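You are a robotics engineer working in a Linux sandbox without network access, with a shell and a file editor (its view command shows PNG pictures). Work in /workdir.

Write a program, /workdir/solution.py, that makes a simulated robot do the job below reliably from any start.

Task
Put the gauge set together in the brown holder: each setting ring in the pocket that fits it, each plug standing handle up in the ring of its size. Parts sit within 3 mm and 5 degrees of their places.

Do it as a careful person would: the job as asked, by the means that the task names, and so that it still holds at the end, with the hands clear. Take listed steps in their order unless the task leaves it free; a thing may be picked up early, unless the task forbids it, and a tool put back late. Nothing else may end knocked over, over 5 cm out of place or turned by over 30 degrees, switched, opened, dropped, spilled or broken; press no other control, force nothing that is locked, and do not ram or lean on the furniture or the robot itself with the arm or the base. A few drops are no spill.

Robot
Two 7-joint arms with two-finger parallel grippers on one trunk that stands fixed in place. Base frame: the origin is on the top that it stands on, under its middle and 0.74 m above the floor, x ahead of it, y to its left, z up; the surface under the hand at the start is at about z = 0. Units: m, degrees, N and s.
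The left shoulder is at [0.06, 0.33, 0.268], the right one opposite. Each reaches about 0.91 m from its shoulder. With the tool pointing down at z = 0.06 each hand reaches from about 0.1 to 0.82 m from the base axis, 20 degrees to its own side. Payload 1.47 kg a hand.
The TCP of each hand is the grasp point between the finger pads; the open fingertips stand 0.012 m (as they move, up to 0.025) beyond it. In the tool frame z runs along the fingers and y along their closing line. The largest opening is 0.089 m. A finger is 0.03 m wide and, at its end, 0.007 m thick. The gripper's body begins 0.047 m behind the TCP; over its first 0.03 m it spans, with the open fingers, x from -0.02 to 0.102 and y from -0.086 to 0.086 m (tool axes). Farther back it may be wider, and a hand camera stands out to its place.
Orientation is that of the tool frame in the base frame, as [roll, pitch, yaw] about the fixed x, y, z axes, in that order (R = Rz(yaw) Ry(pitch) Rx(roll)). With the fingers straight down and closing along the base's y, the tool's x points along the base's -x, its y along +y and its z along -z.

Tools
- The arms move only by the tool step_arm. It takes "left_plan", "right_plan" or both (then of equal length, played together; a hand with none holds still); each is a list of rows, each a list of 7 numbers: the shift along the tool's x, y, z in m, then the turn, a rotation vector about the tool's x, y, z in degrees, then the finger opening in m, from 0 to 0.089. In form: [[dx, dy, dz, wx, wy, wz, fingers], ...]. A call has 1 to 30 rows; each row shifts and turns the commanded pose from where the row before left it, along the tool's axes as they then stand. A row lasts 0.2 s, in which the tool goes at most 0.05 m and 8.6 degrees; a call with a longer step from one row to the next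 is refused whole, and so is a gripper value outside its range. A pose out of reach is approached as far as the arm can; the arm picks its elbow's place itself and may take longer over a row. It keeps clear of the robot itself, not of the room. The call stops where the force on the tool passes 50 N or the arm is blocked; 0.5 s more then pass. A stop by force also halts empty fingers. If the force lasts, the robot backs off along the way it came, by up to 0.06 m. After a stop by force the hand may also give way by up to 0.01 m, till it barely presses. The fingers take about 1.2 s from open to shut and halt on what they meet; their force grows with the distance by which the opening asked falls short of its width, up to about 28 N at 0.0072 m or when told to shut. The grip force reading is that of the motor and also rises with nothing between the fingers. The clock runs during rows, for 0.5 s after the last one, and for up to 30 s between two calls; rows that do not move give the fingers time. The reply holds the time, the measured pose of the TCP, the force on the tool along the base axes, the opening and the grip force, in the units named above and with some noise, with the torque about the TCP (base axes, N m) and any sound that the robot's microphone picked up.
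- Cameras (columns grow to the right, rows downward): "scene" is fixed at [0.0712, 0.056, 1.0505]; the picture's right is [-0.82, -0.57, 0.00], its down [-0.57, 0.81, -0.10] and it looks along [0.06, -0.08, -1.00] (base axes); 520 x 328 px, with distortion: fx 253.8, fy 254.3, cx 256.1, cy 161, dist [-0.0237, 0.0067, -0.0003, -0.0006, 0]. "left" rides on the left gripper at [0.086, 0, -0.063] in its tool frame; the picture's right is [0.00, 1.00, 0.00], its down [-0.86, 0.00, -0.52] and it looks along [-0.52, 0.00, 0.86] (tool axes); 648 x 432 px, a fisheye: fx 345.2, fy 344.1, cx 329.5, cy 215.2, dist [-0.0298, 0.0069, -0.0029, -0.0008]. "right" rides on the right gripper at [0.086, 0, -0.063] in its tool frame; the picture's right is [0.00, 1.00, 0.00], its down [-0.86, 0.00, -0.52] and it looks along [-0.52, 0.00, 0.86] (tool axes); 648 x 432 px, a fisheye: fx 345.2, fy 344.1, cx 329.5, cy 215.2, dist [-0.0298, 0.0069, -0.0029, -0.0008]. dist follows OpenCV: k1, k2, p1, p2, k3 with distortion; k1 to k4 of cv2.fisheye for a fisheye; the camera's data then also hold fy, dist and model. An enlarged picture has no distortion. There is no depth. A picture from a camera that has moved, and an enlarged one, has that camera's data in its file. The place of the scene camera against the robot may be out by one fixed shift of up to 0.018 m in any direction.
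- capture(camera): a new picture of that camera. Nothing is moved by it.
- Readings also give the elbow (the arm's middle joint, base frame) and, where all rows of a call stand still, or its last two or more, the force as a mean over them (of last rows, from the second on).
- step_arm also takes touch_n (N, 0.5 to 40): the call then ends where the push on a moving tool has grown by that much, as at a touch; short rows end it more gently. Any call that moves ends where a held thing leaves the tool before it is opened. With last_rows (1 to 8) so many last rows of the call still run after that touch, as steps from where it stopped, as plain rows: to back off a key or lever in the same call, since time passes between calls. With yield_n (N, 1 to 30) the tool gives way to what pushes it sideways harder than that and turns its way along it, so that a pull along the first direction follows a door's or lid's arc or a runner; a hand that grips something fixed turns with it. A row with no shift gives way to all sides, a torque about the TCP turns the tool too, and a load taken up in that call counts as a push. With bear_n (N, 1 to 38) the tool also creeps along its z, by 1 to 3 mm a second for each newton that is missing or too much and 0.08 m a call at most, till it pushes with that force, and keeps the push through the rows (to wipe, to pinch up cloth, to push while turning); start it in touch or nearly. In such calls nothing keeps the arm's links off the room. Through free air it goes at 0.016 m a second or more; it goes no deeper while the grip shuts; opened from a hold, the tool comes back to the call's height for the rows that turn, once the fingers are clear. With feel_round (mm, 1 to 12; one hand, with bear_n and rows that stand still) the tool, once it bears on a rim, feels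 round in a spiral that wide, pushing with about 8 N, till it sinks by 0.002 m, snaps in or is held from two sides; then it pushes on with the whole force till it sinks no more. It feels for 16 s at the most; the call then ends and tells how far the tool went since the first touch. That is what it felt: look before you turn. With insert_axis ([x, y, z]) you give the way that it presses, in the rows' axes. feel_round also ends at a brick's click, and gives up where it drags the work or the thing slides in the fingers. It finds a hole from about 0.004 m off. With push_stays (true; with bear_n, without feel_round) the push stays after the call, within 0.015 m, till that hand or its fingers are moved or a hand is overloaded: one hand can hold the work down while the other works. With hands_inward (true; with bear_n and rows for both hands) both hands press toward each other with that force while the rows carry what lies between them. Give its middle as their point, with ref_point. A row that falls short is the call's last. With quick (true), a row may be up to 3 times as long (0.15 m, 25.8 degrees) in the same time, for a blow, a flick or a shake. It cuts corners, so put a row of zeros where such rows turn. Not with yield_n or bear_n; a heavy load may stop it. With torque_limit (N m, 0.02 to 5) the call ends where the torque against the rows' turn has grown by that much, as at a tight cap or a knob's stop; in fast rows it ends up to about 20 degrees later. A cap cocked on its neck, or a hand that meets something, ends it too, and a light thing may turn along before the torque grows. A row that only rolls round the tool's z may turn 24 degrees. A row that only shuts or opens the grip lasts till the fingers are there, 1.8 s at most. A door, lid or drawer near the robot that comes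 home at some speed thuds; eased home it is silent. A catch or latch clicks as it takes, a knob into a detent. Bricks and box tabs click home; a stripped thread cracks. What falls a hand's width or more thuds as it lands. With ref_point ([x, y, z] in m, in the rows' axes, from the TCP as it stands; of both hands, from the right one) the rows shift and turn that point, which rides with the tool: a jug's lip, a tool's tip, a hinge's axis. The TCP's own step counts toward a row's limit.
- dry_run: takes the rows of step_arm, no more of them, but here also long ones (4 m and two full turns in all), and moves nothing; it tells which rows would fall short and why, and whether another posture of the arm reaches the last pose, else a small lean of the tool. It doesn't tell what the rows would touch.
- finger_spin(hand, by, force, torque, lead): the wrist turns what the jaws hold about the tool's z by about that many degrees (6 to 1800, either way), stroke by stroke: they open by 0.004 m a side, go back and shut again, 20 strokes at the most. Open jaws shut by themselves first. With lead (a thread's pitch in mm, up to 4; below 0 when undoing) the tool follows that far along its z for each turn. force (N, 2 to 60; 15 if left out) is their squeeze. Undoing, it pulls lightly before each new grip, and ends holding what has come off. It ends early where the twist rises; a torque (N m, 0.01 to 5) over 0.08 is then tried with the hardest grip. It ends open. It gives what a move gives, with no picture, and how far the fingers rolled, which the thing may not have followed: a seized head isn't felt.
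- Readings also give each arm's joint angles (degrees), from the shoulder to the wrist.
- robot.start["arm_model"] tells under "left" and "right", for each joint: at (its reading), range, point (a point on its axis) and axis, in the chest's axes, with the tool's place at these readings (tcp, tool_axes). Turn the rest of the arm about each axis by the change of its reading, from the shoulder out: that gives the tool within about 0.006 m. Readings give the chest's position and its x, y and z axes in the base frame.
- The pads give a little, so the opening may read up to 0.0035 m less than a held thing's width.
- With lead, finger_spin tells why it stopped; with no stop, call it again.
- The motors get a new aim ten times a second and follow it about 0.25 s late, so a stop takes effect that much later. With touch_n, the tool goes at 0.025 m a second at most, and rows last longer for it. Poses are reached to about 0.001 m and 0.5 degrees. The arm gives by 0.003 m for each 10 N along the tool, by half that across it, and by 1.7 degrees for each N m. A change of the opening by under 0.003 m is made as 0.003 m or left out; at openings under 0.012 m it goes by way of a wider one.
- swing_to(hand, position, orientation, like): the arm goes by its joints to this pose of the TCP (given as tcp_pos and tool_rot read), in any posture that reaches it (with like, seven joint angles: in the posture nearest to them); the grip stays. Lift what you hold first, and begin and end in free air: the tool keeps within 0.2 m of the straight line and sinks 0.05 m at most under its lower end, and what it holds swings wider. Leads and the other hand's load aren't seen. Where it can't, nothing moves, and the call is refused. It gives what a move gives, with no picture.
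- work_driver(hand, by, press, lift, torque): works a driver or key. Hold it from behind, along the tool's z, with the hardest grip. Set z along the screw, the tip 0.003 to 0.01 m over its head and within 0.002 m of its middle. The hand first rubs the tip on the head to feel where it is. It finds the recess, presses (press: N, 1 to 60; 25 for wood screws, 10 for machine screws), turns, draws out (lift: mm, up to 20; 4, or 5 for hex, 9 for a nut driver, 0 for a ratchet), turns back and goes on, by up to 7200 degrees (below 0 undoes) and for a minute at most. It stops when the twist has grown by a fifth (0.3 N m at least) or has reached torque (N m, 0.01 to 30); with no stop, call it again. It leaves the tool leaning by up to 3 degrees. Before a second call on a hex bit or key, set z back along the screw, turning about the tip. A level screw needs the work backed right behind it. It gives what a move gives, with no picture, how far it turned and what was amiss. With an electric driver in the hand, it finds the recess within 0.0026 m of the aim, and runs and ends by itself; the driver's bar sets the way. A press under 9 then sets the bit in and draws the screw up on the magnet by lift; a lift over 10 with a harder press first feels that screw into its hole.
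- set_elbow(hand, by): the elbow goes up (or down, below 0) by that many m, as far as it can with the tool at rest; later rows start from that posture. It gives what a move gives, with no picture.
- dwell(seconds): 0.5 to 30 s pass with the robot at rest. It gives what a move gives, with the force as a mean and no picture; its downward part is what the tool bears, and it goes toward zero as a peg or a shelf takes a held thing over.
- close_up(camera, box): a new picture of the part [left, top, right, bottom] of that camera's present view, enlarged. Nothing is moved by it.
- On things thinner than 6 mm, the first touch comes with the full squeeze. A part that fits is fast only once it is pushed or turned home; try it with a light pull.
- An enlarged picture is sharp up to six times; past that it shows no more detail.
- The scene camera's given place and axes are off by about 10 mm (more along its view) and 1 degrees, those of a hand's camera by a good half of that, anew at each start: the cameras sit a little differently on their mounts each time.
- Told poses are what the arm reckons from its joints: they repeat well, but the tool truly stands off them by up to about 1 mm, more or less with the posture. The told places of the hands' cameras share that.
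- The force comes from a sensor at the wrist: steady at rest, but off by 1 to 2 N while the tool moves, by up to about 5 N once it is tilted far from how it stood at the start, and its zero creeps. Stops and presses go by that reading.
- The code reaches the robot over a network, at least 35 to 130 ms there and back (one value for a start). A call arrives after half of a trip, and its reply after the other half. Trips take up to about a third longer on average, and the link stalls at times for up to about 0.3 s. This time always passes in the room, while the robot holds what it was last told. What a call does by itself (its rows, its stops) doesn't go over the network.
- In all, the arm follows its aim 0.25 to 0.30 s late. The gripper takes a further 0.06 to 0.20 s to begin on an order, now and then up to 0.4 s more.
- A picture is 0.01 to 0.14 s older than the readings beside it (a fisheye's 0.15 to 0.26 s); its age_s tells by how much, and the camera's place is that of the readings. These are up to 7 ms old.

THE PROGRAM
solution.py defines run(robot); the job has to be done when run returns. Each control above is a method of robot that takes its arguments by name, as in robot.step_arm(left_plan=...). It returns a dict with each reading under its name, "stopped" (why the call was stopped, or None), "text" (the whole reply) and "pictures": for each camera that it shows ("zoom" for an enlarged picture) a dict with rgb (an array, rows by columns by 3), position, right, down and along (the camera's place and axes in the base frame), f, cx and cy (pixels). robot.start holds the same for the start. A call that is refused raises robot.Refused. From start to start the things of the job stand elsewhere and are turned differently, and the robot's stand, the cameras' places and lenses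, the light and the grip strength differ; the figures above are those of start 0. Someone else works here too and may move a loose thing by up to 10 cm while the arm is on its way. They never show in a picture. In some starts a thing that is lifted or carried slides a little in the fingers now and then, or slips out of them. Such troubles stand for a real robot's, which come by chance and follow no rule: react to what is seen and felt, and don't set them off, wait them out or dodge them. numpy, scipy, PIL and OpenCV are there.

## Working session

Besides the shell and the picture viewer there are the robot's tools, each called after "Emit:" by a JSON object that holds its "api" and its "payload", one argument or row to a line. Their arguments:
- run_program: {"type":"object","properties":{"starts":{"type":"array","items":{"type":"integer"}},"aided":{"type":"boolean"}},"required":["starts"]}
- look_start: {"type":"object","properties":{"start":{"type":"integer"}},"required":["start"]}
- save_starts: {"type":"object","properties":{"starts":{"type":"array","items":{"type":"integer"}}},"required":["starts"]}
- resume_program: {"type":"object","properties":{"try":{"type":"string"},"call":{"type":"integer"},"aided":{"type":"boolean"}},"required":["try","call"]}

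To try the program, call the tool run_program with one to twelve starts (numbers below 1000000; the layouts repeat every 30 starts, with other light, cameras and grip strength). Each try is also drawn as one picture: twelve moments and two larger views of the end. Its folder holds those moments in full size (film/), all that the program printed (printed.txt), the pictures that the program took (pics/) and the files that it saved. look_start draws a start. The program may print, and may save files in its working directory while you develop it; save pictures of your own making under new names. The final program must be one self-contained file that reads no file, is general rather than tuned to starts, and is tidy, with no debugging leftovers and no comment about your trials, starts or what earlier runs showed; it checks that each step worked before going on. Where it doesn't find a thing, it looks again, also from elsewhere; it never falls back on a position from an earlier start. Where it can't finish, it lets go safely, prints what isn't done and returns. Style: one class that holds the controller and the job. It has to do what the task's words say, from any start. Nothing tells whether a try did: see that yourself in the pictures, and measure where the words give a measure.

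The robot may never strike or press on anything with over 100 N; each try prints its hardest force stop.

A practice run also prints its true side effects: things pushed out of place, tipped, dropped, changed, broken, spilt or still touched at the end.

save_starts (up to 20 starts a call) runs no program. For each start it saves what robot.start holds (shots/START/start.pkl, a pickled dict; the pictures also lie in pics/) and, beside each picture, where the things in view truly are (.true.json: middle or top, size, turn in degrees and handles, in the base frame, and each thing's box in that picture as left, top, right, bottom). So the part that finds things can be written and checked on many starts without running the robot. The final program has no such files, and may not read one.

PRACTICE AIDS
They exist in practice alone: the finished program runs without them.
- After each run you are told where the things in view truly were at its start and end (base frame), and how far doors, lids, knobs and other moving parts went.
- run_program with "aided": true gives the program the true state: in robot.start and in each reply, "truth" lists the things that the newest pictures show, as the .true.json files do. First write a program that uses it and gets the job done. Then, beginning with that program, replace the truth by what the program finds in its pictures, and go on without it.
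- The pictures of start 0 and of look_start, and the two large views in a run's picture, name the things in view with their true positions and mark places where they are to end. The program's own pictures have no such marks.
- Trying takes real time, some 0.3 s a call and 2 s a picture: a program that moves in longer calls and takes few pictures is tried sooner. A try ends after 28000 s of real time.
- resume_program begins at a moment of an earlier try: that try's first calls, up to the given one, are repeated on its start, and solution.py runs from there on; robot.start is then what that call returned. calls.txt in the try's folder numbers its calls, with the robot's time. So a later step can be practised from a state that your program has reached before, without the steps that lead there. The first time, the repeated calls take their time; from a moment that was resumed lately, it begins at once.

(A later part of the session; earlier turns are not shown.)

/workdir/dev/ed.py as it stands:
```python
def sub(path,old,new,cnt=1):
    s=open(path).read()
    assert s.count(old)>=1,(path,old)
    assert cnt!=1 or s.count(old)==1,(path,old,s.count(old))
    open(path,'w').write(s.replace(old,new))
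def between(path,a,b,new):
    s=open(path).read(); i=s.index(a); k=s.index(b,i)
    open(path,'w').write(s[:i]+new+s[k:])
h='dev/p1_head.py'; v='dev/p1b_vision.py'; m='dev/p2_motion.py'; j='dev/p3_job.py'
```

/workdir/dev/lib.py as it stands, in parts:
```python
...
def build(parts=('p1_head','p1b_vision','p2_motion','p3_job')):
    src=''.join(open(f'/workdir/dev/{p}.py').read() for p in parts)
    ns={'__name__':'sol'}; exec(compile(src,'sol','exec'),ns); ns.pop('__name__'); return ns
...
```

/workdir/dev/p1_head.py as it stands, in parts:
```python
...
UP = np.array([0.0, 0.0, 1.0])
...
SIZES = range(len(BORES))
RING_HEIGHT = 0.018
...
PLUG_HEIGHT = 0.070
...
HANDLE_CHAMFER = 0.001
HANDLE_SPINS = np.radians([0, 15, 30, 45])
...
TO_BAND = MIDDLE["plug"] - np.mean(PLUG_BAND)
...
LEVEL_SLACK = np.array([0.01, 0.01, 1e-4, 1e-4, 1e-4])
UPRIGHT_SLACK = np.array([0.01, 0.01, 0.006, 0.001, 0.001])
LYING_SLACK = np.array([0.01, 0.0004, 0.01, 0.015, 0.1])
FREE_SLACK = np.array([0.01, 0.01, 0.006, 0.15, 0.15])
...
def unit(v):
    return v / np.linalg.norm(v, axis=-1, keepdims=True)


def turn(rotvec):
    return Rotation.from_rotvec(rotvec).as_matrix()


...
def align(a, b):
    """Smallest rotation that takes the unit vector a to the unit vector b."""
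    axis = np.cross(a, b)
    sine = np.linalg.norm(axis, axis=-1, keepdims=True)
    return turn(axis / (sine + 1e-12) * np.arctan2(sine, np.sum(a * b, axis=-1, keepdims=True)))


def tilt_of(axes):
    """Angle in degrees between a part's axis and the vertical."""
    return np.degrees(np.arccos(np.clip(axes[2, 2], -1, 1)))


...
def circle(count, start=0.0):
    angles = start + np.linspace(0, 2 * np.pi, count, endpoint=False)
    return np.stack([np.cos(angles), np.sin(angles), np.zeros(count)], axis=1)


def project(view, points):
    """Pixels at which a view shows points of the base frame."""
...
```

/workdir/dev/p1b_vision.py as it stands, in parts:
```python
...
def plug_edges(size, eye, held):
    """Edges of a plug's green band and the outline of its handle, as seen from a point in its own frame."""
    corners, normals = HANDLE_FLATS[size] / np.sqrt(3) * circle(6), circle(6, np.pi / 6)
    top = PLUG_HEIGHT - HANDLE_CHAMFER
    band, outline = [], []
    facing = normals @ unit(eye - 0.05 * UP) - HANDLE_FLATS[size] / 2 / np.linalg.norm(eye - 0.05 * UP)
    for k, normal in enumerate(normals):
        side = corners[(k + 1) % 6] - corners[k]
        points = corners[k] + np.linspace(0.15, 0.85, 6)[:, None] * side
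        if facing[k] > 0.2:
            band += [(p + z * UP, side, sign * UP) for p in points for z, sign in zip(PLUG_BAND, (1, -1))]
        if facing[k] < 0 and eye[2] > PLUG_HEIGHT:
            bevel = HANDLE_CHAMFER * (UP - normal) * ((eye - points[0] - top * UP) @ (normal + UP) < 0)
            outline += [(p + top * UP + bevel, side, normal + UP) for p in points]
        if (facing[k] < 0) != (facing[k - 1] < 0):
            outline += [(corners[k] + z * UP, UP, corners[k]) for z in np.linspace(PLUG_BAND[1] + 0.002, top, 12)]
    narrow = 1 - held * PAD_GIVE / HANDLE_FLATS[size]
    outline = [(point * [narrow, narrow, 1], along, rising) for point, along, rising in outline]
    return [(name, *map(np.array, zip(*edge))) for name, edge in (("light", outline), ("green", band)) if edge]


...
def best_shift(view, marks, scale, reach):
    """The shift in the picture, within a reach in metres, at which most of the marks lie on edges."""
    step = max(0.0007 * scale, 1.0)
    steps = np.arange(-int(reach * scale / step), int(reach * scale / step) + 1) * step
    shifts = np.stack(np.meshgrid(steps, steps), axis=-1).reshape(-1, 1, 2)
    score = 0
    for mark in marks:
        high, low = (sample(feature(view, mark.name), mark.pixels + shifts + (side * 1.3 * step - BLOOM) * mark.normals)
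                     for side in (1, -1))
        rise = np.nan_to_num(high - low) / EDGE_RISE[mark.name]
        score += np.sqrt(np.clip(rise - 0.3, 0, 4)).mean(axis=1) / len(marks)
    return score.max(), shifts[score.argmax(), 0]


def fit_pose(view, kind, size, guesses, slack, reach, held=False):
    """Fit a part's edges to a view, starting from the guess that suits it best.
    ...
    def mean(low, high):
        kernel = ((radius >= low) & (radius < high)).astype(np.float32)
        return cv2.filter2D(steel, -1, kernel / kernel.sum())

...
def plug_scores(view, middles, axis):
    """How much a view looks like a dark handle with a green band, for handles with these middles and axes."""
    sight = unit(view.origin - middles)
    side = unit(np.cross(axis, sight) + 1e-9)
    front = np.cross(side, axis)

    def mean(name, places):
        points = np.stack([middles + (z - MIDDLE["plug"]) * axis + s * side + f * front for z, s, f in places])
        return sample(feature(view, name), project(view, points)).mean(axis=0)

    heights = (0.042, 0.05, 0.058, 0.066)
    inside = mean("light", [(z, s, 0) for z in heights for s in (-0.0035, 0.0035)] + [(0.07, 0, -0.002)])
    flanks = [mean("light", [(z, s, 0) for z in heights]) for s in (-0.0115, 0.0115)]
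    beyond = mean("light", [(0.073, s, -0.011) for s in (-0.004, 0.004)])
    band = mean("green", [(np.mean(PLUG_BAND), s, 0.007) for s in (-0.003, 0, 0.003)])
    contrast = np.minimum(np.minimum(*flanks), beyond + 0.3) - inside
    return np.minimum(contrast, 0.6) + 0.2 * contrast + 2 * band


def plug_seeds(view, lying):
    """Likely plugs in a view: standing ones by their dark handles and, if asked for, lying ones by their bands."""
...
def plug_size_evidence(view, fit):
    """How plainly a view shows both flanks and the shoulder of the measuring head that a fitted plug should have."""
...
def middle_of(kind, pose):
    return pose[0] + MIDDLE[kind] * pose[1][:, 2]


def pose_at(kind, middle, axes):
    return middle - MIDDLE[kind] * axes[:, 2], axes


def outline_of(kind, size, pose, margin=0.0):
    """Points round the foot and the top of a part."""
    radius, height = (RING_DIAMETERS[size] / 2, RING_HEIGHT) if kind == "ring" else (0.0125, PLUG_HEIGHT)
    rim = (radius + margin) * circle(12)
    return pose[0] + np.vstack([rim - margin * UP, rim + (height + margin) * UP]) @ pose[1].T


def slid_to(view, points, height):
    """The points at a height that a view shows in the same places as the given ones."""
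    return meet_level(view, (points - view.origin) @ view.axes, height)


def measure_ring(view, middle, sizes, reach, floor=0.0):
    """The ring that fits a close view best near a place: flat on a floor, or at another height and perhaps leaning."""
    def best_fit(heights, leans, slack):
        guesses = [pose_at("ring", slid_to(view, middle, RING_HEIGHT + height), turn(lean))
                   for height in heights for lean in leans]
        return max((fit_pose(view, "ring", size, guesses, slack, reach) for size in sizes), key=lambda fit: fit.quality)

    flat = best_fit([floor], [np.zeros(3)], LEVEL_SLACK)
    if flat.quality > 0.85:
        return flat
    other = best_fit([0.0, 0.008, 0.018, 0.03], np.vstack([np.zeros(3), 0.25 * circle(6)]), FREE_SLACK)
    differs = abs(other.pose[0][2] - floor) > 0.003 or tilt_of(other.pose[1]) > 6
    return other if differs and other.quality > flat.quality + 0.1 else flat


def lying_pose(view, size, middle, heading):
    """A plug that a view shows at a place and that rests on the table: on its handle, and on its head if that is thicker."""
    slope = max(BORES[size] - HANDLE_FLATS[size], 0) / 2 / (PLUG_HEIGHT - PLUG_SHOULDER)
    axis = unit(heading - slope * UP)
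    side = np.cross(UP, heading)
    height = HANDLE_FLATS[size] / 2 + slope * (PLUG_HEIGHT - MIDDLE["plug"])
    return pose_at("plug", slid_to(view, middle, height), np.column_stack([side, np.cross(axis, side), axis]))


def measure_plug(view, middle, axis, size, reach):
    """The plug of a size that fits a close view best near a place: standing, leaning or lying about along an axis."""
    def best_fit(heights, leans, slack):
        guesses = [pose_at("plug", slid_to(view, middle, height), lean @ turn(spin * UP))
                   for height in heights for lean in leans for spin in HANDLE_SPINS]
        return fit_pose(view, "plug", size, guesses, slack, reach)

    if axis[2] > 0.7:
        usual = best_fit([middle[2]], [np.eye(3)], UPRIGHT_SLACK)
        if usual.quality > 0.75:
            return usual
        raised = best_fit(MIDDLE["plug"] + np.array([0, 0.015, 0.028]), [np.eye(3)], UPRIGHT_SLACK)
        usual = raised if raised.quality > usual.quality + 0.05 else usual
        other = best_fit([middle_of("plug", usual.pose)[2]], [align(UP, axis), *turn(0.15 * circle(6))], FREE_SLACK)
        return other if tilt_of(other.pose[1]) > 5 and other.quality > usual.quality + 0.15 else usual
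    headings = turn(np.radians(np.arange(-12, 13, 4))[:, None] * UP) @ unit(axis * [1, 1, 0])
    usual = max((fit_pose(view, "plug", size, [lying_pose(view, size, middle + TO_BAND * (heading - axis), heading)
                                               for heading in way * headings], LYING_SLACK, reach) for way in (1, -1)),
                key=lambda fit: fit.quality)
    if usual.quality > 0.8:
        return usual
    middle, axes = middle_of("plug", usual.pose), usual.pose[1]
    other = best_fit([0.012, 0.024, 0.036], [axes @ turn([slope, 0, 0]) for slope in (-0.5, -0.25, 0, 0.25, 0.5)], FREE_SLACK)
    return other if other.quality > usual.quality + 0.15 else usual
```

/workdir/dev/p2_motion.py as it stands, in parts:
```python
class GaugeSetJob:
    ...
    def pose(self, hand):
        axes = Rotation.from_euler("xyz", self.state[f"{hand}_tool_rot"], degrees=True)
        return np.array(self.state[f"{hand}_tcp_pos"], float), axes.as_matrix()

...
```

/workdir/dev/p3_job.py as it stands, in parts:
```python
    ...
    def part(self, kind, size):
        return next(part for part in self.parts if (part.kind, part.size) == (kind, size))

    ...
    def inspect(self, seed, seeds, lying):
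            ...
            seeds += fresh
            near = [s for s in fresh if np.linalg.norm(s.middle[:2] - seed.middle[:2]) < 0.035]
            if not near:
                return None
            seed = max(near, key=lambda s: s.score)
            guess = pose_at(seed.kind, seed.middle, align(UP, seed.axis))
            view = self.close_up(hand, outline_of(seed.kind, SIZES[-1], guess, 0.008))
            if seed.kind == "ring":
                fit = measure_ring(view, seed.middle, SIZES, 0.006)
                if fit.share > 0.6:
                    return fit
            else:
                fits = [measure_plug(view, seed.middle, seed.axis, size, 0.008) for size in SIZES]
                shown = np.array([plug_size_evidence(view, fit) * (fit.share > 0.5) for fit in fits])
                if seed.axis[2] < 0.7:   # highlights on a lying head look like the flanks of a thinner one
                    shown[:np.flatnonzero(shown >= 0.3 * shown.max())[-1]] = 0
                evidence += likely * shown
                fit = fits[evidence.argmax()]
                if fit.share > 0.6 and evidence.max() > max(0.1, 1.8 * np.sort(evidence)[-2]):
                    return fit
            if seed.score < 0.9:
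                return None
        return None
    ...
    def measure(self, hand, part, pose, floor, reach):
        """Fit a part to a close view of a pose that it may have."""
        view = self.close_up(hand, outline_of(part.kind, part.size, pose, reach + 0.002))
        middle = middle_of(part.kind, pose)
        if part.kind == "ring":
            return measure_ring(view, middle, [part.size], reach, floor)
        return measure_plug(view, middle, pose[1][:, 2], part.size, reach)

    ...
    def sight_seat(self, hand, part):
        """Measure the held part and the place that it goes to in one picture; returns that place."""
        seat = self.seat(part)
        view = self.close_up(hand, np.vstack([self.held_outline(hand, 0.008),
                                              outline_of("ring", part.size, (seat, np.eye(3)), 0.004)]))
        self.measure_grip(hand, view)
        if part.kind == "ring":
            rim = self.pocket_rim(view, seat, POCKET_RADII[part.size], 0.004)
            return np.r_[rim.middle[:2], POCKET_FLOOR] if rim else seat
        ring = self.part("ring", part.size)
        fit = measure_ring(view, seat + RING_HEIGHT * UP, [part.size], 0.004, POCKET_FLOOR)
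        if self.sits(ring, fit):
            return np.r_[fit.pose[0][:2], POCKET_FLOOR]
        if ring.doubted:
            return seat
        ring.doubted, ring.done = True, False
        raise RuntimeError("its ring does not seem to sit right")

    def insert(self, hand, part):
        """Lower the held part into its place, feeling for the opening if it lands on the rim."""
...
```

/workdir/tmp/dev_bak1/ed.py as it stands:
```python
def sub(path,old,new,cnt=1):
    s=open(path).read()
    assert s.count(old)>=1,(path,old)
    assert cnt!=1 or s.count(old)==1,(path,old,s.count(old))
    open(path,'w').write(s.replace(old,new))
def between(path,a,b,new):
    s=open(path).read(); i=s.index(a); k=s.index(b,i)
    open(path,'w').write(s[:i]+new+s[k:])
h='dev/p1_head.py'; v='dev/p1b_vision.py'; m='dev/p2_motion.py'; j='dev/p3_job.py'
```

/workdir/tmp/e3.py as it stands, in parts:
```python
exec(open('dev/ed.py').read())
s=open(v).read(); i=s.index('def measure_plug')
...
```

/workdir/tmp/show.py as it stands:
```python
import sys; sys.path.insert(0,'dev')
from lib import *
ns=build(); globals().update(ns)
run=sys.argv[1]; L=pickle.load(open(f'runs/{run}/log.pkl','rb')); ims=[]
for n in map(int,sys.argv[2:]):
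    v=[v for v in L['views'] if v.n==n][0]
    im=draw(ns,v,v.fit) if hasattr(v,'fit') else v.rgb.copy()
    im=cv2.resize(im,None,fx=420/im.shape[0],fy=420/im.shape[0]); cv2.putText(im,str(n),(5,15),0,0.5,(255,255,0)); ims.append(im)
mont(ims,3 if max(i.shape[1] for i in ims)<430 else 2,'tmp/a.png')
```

View /workdir/tmp/a.png

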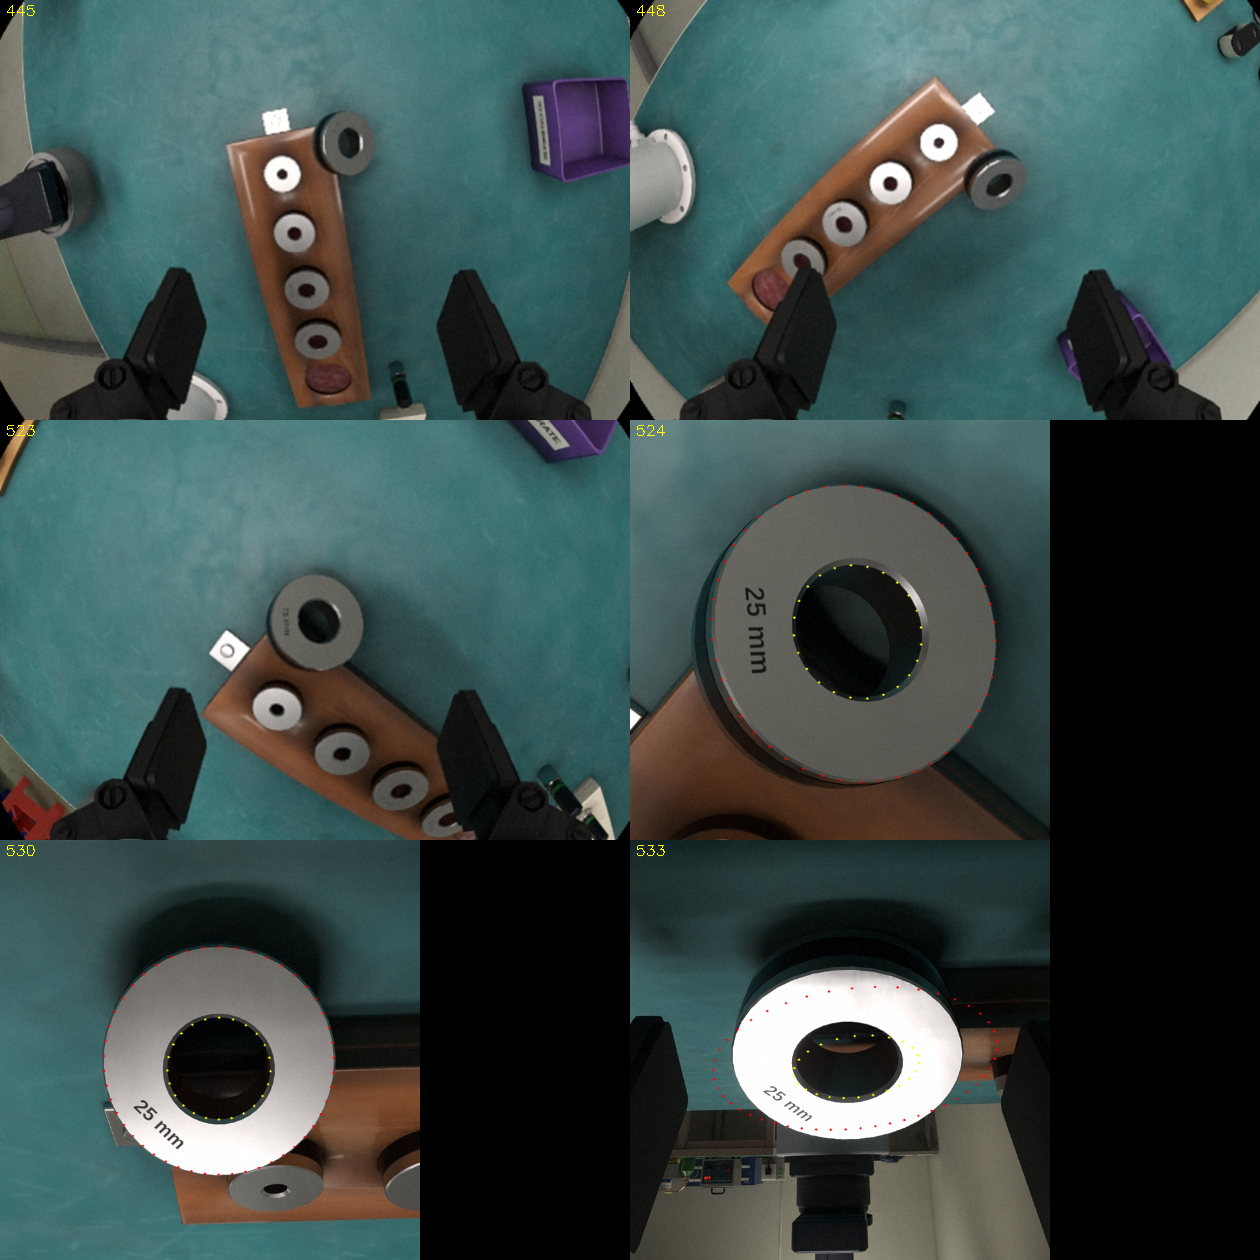

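```bash
cd /workdir && cp dev/p1b_vision.py tmp/p1b_old.py && cat > tmp/e4.py <<'E'
exec(open('dev/ed.py').read())
between(v,'        if facing[k] < 0 and eye[2] > PLUG_HEIGHT:','        if (facing[k] < 0) != ','''        if (facing[k] < 0) == (eye[2] > PLUG_HEIGHT):
            chamfer_seen = (eye - points[0] - top * UP) @ (normal + UP) > 0
            bevel = HANDLE_CHAMFER * (UP - normal) * (chamfer_seen == (facing[k] > 0))
            outline += [(p + top * UP + bevel, side, normal + UP) for p in points]
''')
sub(v,'''    return np.minimum(contrast, 0.6) + 0.2 * contrast + 2 * band
''','''    head = mean("light", [(z, s, 0) for z in (0.008, 0.014, 0.02) for s in (-0.002, 0.002)])
    return np.minimum(contrast, 0.6) + 0.2 * contrast + 2 * band + np.clip(head - inside - 0.3, -0.4, 0) * (axis[:, 2] < 0.7)
''')
s=open(v).read(); i=s.index('def measure_ring'); k=s.index('def lying_pose'); l=s.index('def measure_plug')
open(v,'w').write(s[:i]+'''def measure_ring(view, middle, axis, sizes, reach, floor=0.0):
    """The ring that fits a close view best near a guess: flat on a floor, or at another height and perhaps leaning."""
    def best_fit(guesses, slack):
        return max((fit_pose(view, "ring", size, guesses, slack, reach) for size in sizes), key=lambda fit: fit.quality)

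    flat = best_fit([pose_at("ring", slid_to(view, middle, RING_HEIGHT + floor), np.eye(3))], LEVEL_SLACK)
    if flat.quality > 0.85:
        return flat
    leans = turn(np.vstack([np.zeros(3), 0.25 * circle(6), 0.55 * circle(12)]))
    other = best_fit([pose_at("ring", middle, align(UP, axis))]
                     + [pose_at("ring", slid_to(view, middle, RING_HEIGHT + height), lean)
                        for height in (0.0, 0.008, 0.018, 0.03) for lean in leans], FREE_SLACK)
    differs = abs(other.pose[0][2] - floor) > 0.003 or tilt_of(other.pose[1]) > 6
    return other if differs and other.quality > flat.quality + 0.1 else flat


'''+s[k:l]+'''def measure_plug(view, middle, axis, size, reach):
    """The plug of a size that fits a close view best near a guess: upright, lying on the table, or in any other way."""
    def upright_fit(place):
        guesses = [pose_at("plug", place, turn(spin * UP)) for spin in HANDLE_SPINS]
        return fit_pose(view, "plug", size, guesses, UPRIGHT_SLACK, reach)

    if axis[2] > 0.7:
        usual = upright_fit(middle)
    else:
        headings = turn(np.radians(np.arange(-12, 13, 4))[:, None] * UP) @ unit(axis * [1, 1, 0])
        guesses = [lying_pose(view, size, middle + TO_BAND * (heading - axis), heading) for heading in headings]
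        usual = fit_pose(view, "plug", size, guesses, LYING_SLACK, reach)
    if usual.quality > 0.8:
        return usual
    band = middle - TO_BAND * axis
    sight = unit(view.origin - band)
    directions = [turn(0.26 * tip * unit(np.cross(axis, sight))) @ turn(swing * sight) @ axis
                  for tip in range(-4, 5) for swing in (-0.1, 0, 0.1)]
    guesses = [pose_at("plug", slid_to(view, band, band[2] + 0.014 * rise) + TO_BAND * direction,
                       align(UP, direction) @ turn(spin * UP))
               for direction in directions for rise in range(-2, 3) for spin in HANDLE_SPINS[::2]]
    guesses = [pose for pose in guesses if -0.012 < outline_of("plug", size, pose)[:, 2].min() < 0.036]
    other = fit_pose(view, "plug", size, guesses, FREE_SLACK, reach) if guesses else usual
    if tilt_of(other.pose[1]) < 6:
        other = upright_fit(middle_of("plug", other.pose))
    return other if other.quality > usual.quality + 0.12 else usual
''')
sub(j,'fit = measure_ring(view, seed.middle, SIZES, 0.006)','fit = measure_ring(view, seed.middle, seed.axis, SIZES, 0.006)')
sub(j,'measure_ring(view, middle, [part.size], reach, floor)','measure_ring(view, middle, pose[1][:, 2], [part.size], reach, floor)')
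sub(j,'measure_ring(view, seat + RING_HEIGHT * UP, [part.size]','measure_ring(view, seat + RING_HEIGHT * UP, UP, [part.size]')
sub(j,'''                fits = [measure_plug(view, seed.middle, seed.axis, size, 0.008) for size in SIZES]
''','''                fit = measure_plug(view, seed.middle, seed.axis, likely.argmax(), 0.008)
                middle, axis = middle_of("plug", fit.pose), fit.pose[1][:, 2]
                fits = [measure_plug(view, middle, axis, size, 0.004) if fit.share > 0.4 else fit for size in SIZES]
''')
sub(j,'if seed.axis[2] < 0.7:   # highlights','if axis[2] < 0.7:   # highlights')
E
python3 tmp/e4.py
cat > tmp/t34.py <<'E'
import os; os.environ['OMP_NUM_THREADS']='1'; os.environ['OPENBLAS_NUM_THREADS']='1'
import sys; sys.path.insert(0,'dev')
from lib import *
ns=build(); globals().update(ns)
np.set_printoptions(suppress=True,linewidth=200,precision=2)
import time
def size_of(t): return {(16,14):0,(17,14):1,(17,16):2,(20,20):3,(25,25):4}[tuple(round(x*1000) for x in t['size'][:2])]
# inspections of plugs that are not simply upright
for r in sys.argv[1:]:
    L=pickle.load(open(f'runs/{r}/log.pkl','rb')); V=L['views']
    for w,v in zip(V,V[1:]):
        if w.dist is None or v.dist is not None or v.n!=w.n+1 or not hasattr(v,'fit') or v.fit.kind!='plug': continue
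        T=[t for t in w.truth if 'plug' in t['name'] and (t['tilt']>3 or t['centre'][2]>0.045)]
        T=[t for t in T if np.linalg.norm(project(v,np.array(t['centre']))-np.array(v.rgb.shape[1::-1])/2)<v.rgb.shape[0]*0.35]
        if not T: continue
        t=T[0]; c=np.array(t['centre']); k=size_of(t)
        S=[s for s in plug_seeds(w,True) if np.linalg.norm(np.cross(c-w.origin,unit(s.middle-w.origin)))<0.03]
        if not S: print(r,v.n,'no seed'); continue
        s=max(S,key=lambda s:s.score); t0=time.time()
        f=measure_plug(v,s.middle,s.axis,k,0.008); mid,ax=middle_of('plug',f.pose),f.pose[1][:,2]
        F=[measure_plug(v,mid,ax,i,0.004) if f.share>0.4 else f for i in SIZES]; dt=time.time()-t0
        E=np.array([plug_size_evidence(v,f)*(f.share>0.5) for f in F])
        if ax[2]<0.7: E[:np.flatnonzero(E>=0.3*E.max())[-1]]=0
        f=F[k]; e=(f.pose[0]+0.035*f.pose[1][:,2]-c)*1000
        good=np.linalg.norm(e)<4 and E.argmax()==k and E[k]>1.8*np.sort(E)[-2] and f.share>0.6
        print(r[2:3]+r[9:],v.n,f'{s.score:.2f}','u' if s.axis[2]>.5 else 'l',k,f'z{c[2]*1000:.0f} q{f.quality:.2f} sh{f.share:.2f}','err',e.round(0),f'tilt {tilt_of(f.pose[1]):.0f}/{t["tilt"]}','E',E,'GOOD' if good else '',f'{dt:.1f}s')
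        v.features={};w.features={}
E
(python3 tmp/t34.py 015_start7 017_start7 > tmp/o1.txt &  python3 tmp/t34.py 015_start12 017_start12 > tmp/o2.txt; wait); cat tmp/o1.txt tmp/o2.txt | grep -c GOOD;  cat tmp/o1.txt tmp/o2.txt | grep -v GOOD
```

```text
57
57 462 1.66 u 1 z7 q0.35 sh0.00 err [-3. 10. 19.] tilt 0/90 E [0. 0. 0. 0. 0.]  1.0s
57 887 1.14 u 3 z65 q0.62 sh0.60 err [ -4.   6. -17.] tilt 0/0 E [0.03 0.06 0.13 1.09 0.  ]  2.9s
57 917 1.75 u 2 z47 q0.60 sh0.36 err [-2.  1.  2.] tilt 0/0 E [0. 0. 0. 0. 0.]  0.9s
57 941 1.61 u 3 z65 q0.43 sh0.36 err [-15.  28. -28.] tilt 0/0 E [0. 0. 0. 0. 0.]  1.0s
57 949 1.63 u 2 z47 q0.71 sh0.67 err [  5. -60.  20.] tilt 0/0 E [0.06 0.08 0.1  0.49 0.01]  2.7s
57 973 1.83 u 2 z47 q0.49 sh0.38 err [ 7. -5. -9.] tilt 0/0 E [0. 0. 0. 0. 0.]  0.8s
57 995 1.05 u 1 z47 q0.97 sh1.00 err [-1.  1.  1.] tilt 0/0 E [0.02 0.09 0.3  0.02 0.  ]  0.1s
57 1071 1.44 u 3 z65 q0.50 sh0.45 err [  9. -13. -13.] tilt 0/0 E [0. 0. 0. 0. 0.]  2.3s
57 1148 1.32 u 3 z65 q0.86 sh0.90 err [-1. -1.  0.] tilt 0/0 E [0.03 0.21 0.3  0.24 0.18]  1.0s
57 1266 1.59 u 3 z65 q0.62 sh0.48 err [ 2. -2. -2.] tilt 0/0 E [0.01 0.   0.   0.   0.  ]  3.0s
57 1274 1.45 u 3 z65 q0.92 sh0.90 err [-2.  0.  1.] tilt 0/0 E [0.15 0.55 0.42 0.8  0.05]  1.8s
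57 1496 0.89 u 3 z65 q0.70 sh0.86 err [-12. -13. -29.] tilt 0/0 E [0.2  0.14 0.19 0.   0.  ]  3.0s
57 1504 0.95 l 3 z65 q0.32 sh0.36 err [ -1.  -6. -26.] tilt 60/0 E [0. 0. 0. 0. 0.]  0.7s
57 1512 1.31 u 3 z65 q0.97 sh1.00 err [-0.  0.  0.] tilt 0/0 E [0.03 0.4  0.34 0.56 0.01]  1.9s
77 706 1.65 l 2 z32 q0.93 sh0.98 err [-1.  0. -1.] tilt 91/90 E [0.   0.   0.   0.05 0.03]  2.6s
77 714 1.40 l 2 z32 q0.36 sh0.29 err [ -2. -12. -24.] tilt 90/90 E [0. 0. 0. 0. 0.]  0.6s
77 901 1.57 u 2 z8 q0.24 sh0.33 err [-9. -2. 23.] tilt 0/90 E [0. 0. 0. 0. 0.]  1.0sTraceback (most recent call last):
  File "/workdir/tmp/t34.py", line 21, in <module>
    F=[measure_plug(v,mid,ax,i,0.004) if f.share>0.4 else f for i in SIZES]; dt=time.time()-t0
       ~~~~~~~~~~~~^^^^^^^^^^^^^^^^^^
  File "sol", line 474, in measure_plug
  File "sol", line 268, in fit_pose
  File "sol", line 258, in best_shift
AttributeError: 'int' object has no attribute 'max'
```

```bash
cd /workdir && python3 - <<'E'
exec(open('dev/ed.py').read())
sub(v,"if (facing[k] < 0) == (eye[2] > PLUG_HEIGHT):","if (facing[k] < 0) == (eye[2] > PLUG_HEIGHT) or facing.max() < 0:")
sub(v,"for tip in range(-4, 5)","for tip in range(-6, 7)")
sub(v,'''if -0.012 < outline_of("plug", size, pose)[:, 2].min() < 0.036]''','''
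               if pose[1][2, 2] > -0.6 and -0.012 < outline_of("plug", size, pose)[:, 2].min() < 0.036]''')
sub(v,"for pose in guesses \n","for pose in guesses\n")
E
(python3 tmp/t34.py 017_start7 > tmp/o1.txt &  python3 tmp/t34.py 015_start12 017_start12 > tmp/o2.txt; wait); cat tmp/o1.txt tmp/o2.txt | grep -c GOOD;  cat tmp/o1.txt tmp/o2.txt | grep -v GOOD; python3 tmp/show.py 017_start7 713 714 900 901
```

```text
19
77 706 1.65 l 2 z32 q0.46 sh0.60 err [ 4.  3. -4.] tilt 0/90 E [0.04 0.03 0.27 0.13 0.04]  3.3s
77 714 1.40 l 2 z32 q0.36 sh0.29 err [ -2. -12. -24.] tilt 90/90 E [0. 0. 0. 0. 0.]  0.7s
77 901 1.57 u 2 z8 q0.24 sh0.33 err [-9. -2. 23.] tilt 0/90 E [0. 0. 0. 0. 0.]  1.5s
712 1202 1.29 l 0 z27 q0.54 sh0.69 err [ 9.  4. 19.] tilt 17/127 E [0.09 0.02 0.06 0.   0.01]  2.9s
712 1210 1.43 l 0 z27 q0.57 sh0.67 err [ 5. -1. 22.] tilt 20/127 E [0.04 0.08 0.01 0.01 0.02]  3.2s
712 1245 1.46 l 0 z27 q0.31 sh0.17 err [ -5. -28. -20.] tilt 90/127 E [0. 0. 0. 0. 0.]  0.7s
712 1253 1.21 l 0 z27 q0.65 sh0.71 err [10.  5. 35.] tilt 22/127 E [0.63 0.05 0.35 0.02 0.01]  3.4s
712 1278 0.62 l 0 z27 q0.39 sh0.50 err [-12.   6.  13.] tilt 38/127 E [0.   0.05 0.05 0.02 0.01]  2.6s
712 1312 1.43 l 0 z27 q0.72 sh0.81 err [-4.  7. 16.] tilt 25/127 E [0.04 0.09 0.22 0.27 0.01]  3.5s
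712 1320 1.25 l 0 z27 q0.47 sh0.17 err [ 3.  3. 14.] tilt 19/127 E [0. 0. 0. 0. 0.]  0.7s
712 1328 1.38 l 0 z27 q0.36 sh0.29 err [  0.  -8. -20.] tilt 90/127 E [0. 0. 0. 0. 0.]  0.7s
```

View /workdir/tmp/a.png

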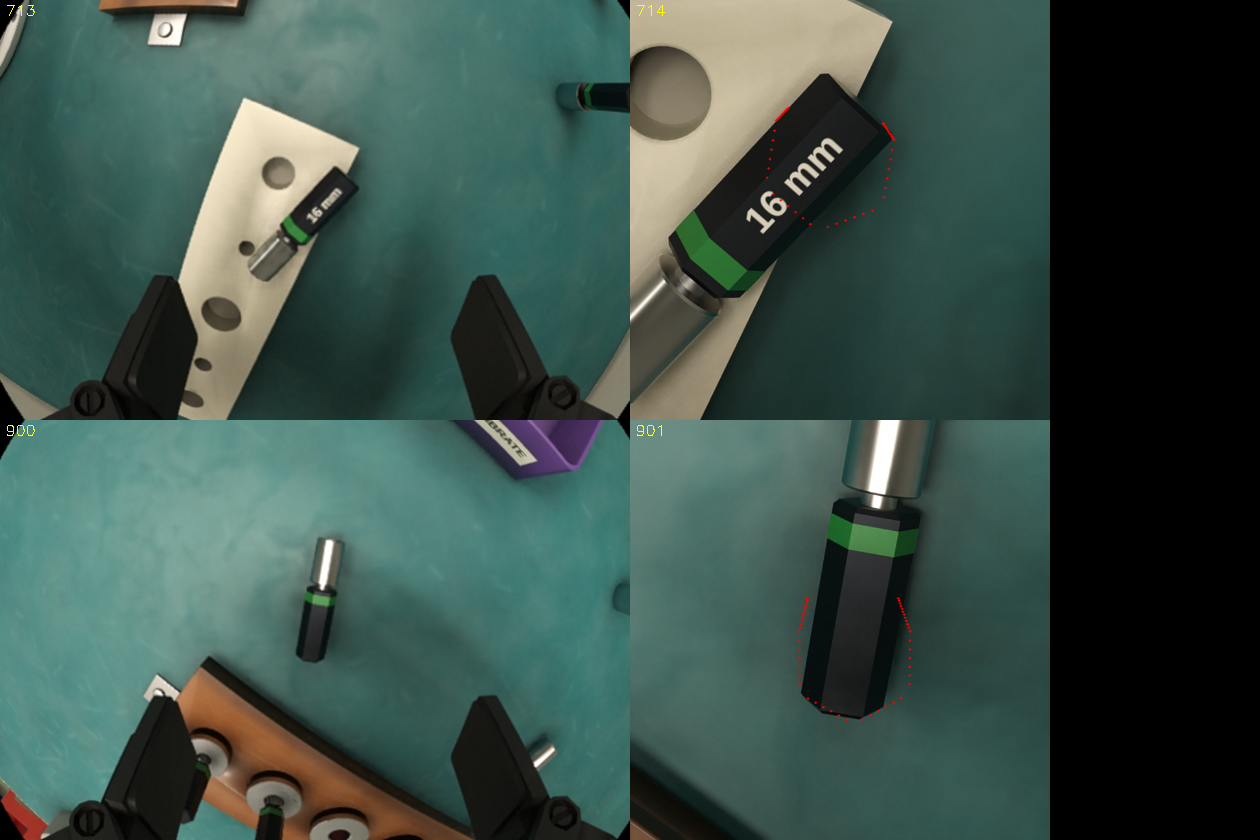

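```bash
cd /workdir && python3 - <<'E'
exec(open('dev/ed.py').read())
sub(v,".mean(axis=1) / len(marks)",".mean(axis=1)")
sub(v,"> -0.6 and","> -0.8 and")
sub(v,'''for s in (-0.003, 0, 0.003)])
''','''for s in (-0.003, 0, 0.003)])
    band *= np.minimum(np.linalg.norm(np.cross(axis, sight), axis=1) / 0.4, 1)
''')
E
(python3 tmp/t34.py 017_start7 015_start7 > tmp/o1.txt &  python3 tmp/t34.py 015_start12 017_start12 > tmp/o2.txt; wait); cat tmp/o1.txt tmp/o2.txt | grep -c GOOD;  cat tmp/o1.txt tmp/o2.txt | grep -v GOOD; python3 tmp/show.py 017_start12 1201 1202 1245 1312
```

```text
62
77 706 1.65 l 2 z32 q0.93 sh0.98 err [-1.  0. -1.] tilt 91/90 E [0.   0.   0.   0.05 0.03]  2.9s
77 714 1.40 l 2 z32 q0.36 sh0.29 err [ -2. -12. -24.] tilt 90/90 E [0. 0. 0. 0. 0.]  0.7s
57 887 1.14 u 3 z65 q0.80 sh0.83 err [-1.  0.  0.] tilt 0/0 E [0.03 0.2  1.98 1.35 0.04]  3.2s
57 917 1.75 u 2 z47 q0.60 sh0.36 err [-2.  1.  2.] tilt 0/0 E [0. 0. 0. 0. 0.]  1.4s
57 941 1.61 u 3 z65 q0.43 sh0.36 err [-15.  28. -28.] tilt 0/0 E [0. 0. 0. 0. 0.]  1.4s
57 949 1.63 u 2 z47 q0.71 sh0.67 err [  5. -60.  20.] tilt 0/0 E [0.06 0.08 0.1  0.49 0.01]  3.8s
57 973 1.83 u 2 z47 q0.49 sh0.38 err [ 7. -5. -9.] tilt 0/0 E [0. 0. 0. 0. 0.]  1.6s
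57 995 1.01 u 1 z47 q0.97 sh1.00 err [-1.  1.  1.] tilt 0/0 E [0.02 0.09 0.3  0.02 0.  ]  0.2s
57 1071 1.44 u 3 z65 q0.51 sh0.45 err [  8. -11. -11.] tilt 0/0 E [0. 0. 0. 0. 0.]  4.7s
57 1148 1.32 u 3 z65 q0.86 sh0.90 err [-1. -1.  0.] tilt 0/0 E [0.03 0.21 0.3  0.24 0.18]  2.2s
57 1266 1.59 u 3 z65 q0.62 sh0.45 err [ 0. -0.  0.] tilt 0/0 E [0. 0. 0. 0. 0.]  3.9s
57 1274 1.45 u 3 z65 q0.92 sh0.90 err [-2.  0.  1.] tilt 0/0 E [0.15 0.55 0.42 0.8  0.05]  2.5s
57 1496 0.93 u 3 z65 q0.67 sh0.83 err [-12. -13. -30.] tilt 0/0 E [0.07 0.1  0.21 0.   0.  ]  3.8s
57 1512 1.31 u 3 z65 q0.97 sh1.00 err [-0.  0.  0.] tilt 0/0 E [0.03 0.4  0.34 0.56 0.01]  2.6s
712 1202 1.29 l 0 z27 q0.21 sh0.14 err [ -2.  -2. -20.] tilt 90/127 E [0. 0. 0. 0. 0.]  0.8s
712 1210 1.43 l 0 z27 q0.94 sh1.00 err [0. 1. 5.] tilt 129/127 E [0.81 0.04 0.03 0.01 0.01]  2.7s
712 1245 1.46 l 0 z27 q0.65 sh0.58 err [-0. -0.  1.] tilt 128/127 E [0.29 0.02 0.02 0.01 0.  ]  3.3s
712 1253 1.21 l 0 z27 q0.17 sh0.21 err [ -7.  -9. -20.] tilt 90/127 E [0. 0. 0. 0. 0.]  0.7s
712 1278 0.62 l 0 z27 q0.51 sh0.55 err [-3.  2.  2.] tilt 52/127 E [0.   0.1  0.   0.   0.01]  3.1s
712 1289 1.61 l 0 z27 q0.92 sh0.95 err [1. 1. 5.] tilt 129/127 E [0.61 0.01 0.02 0.01 0.01]  2.8s
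712 1312 1.43 l 0 z27 q0.35 sh0.31 err [  6.  -5. -20.] tilt 90/127 E [0. 0. 0. 0. 0.]  0.8s
712 1320 1.25 l 0 z27 q0.89 sh0.88 err [-0.  2.  5.] tilt 128/127 E [0.61 0.02 0.01 0.02 0.01]  2.9s
712 1328 1.38 l 0 z27 q0.95 sh0.98 err [0. 1. 5.] tilt 129/127 E [0.44 0.02 0.02 0.02 0.02]  2.8s
712 1339 1.44 l 0 z27 q0.95 sh0.98 err [0. 1. 4.] tilt 129/127 E [0.45 0.01 0.02 0.02 0.02]  2.9s
```

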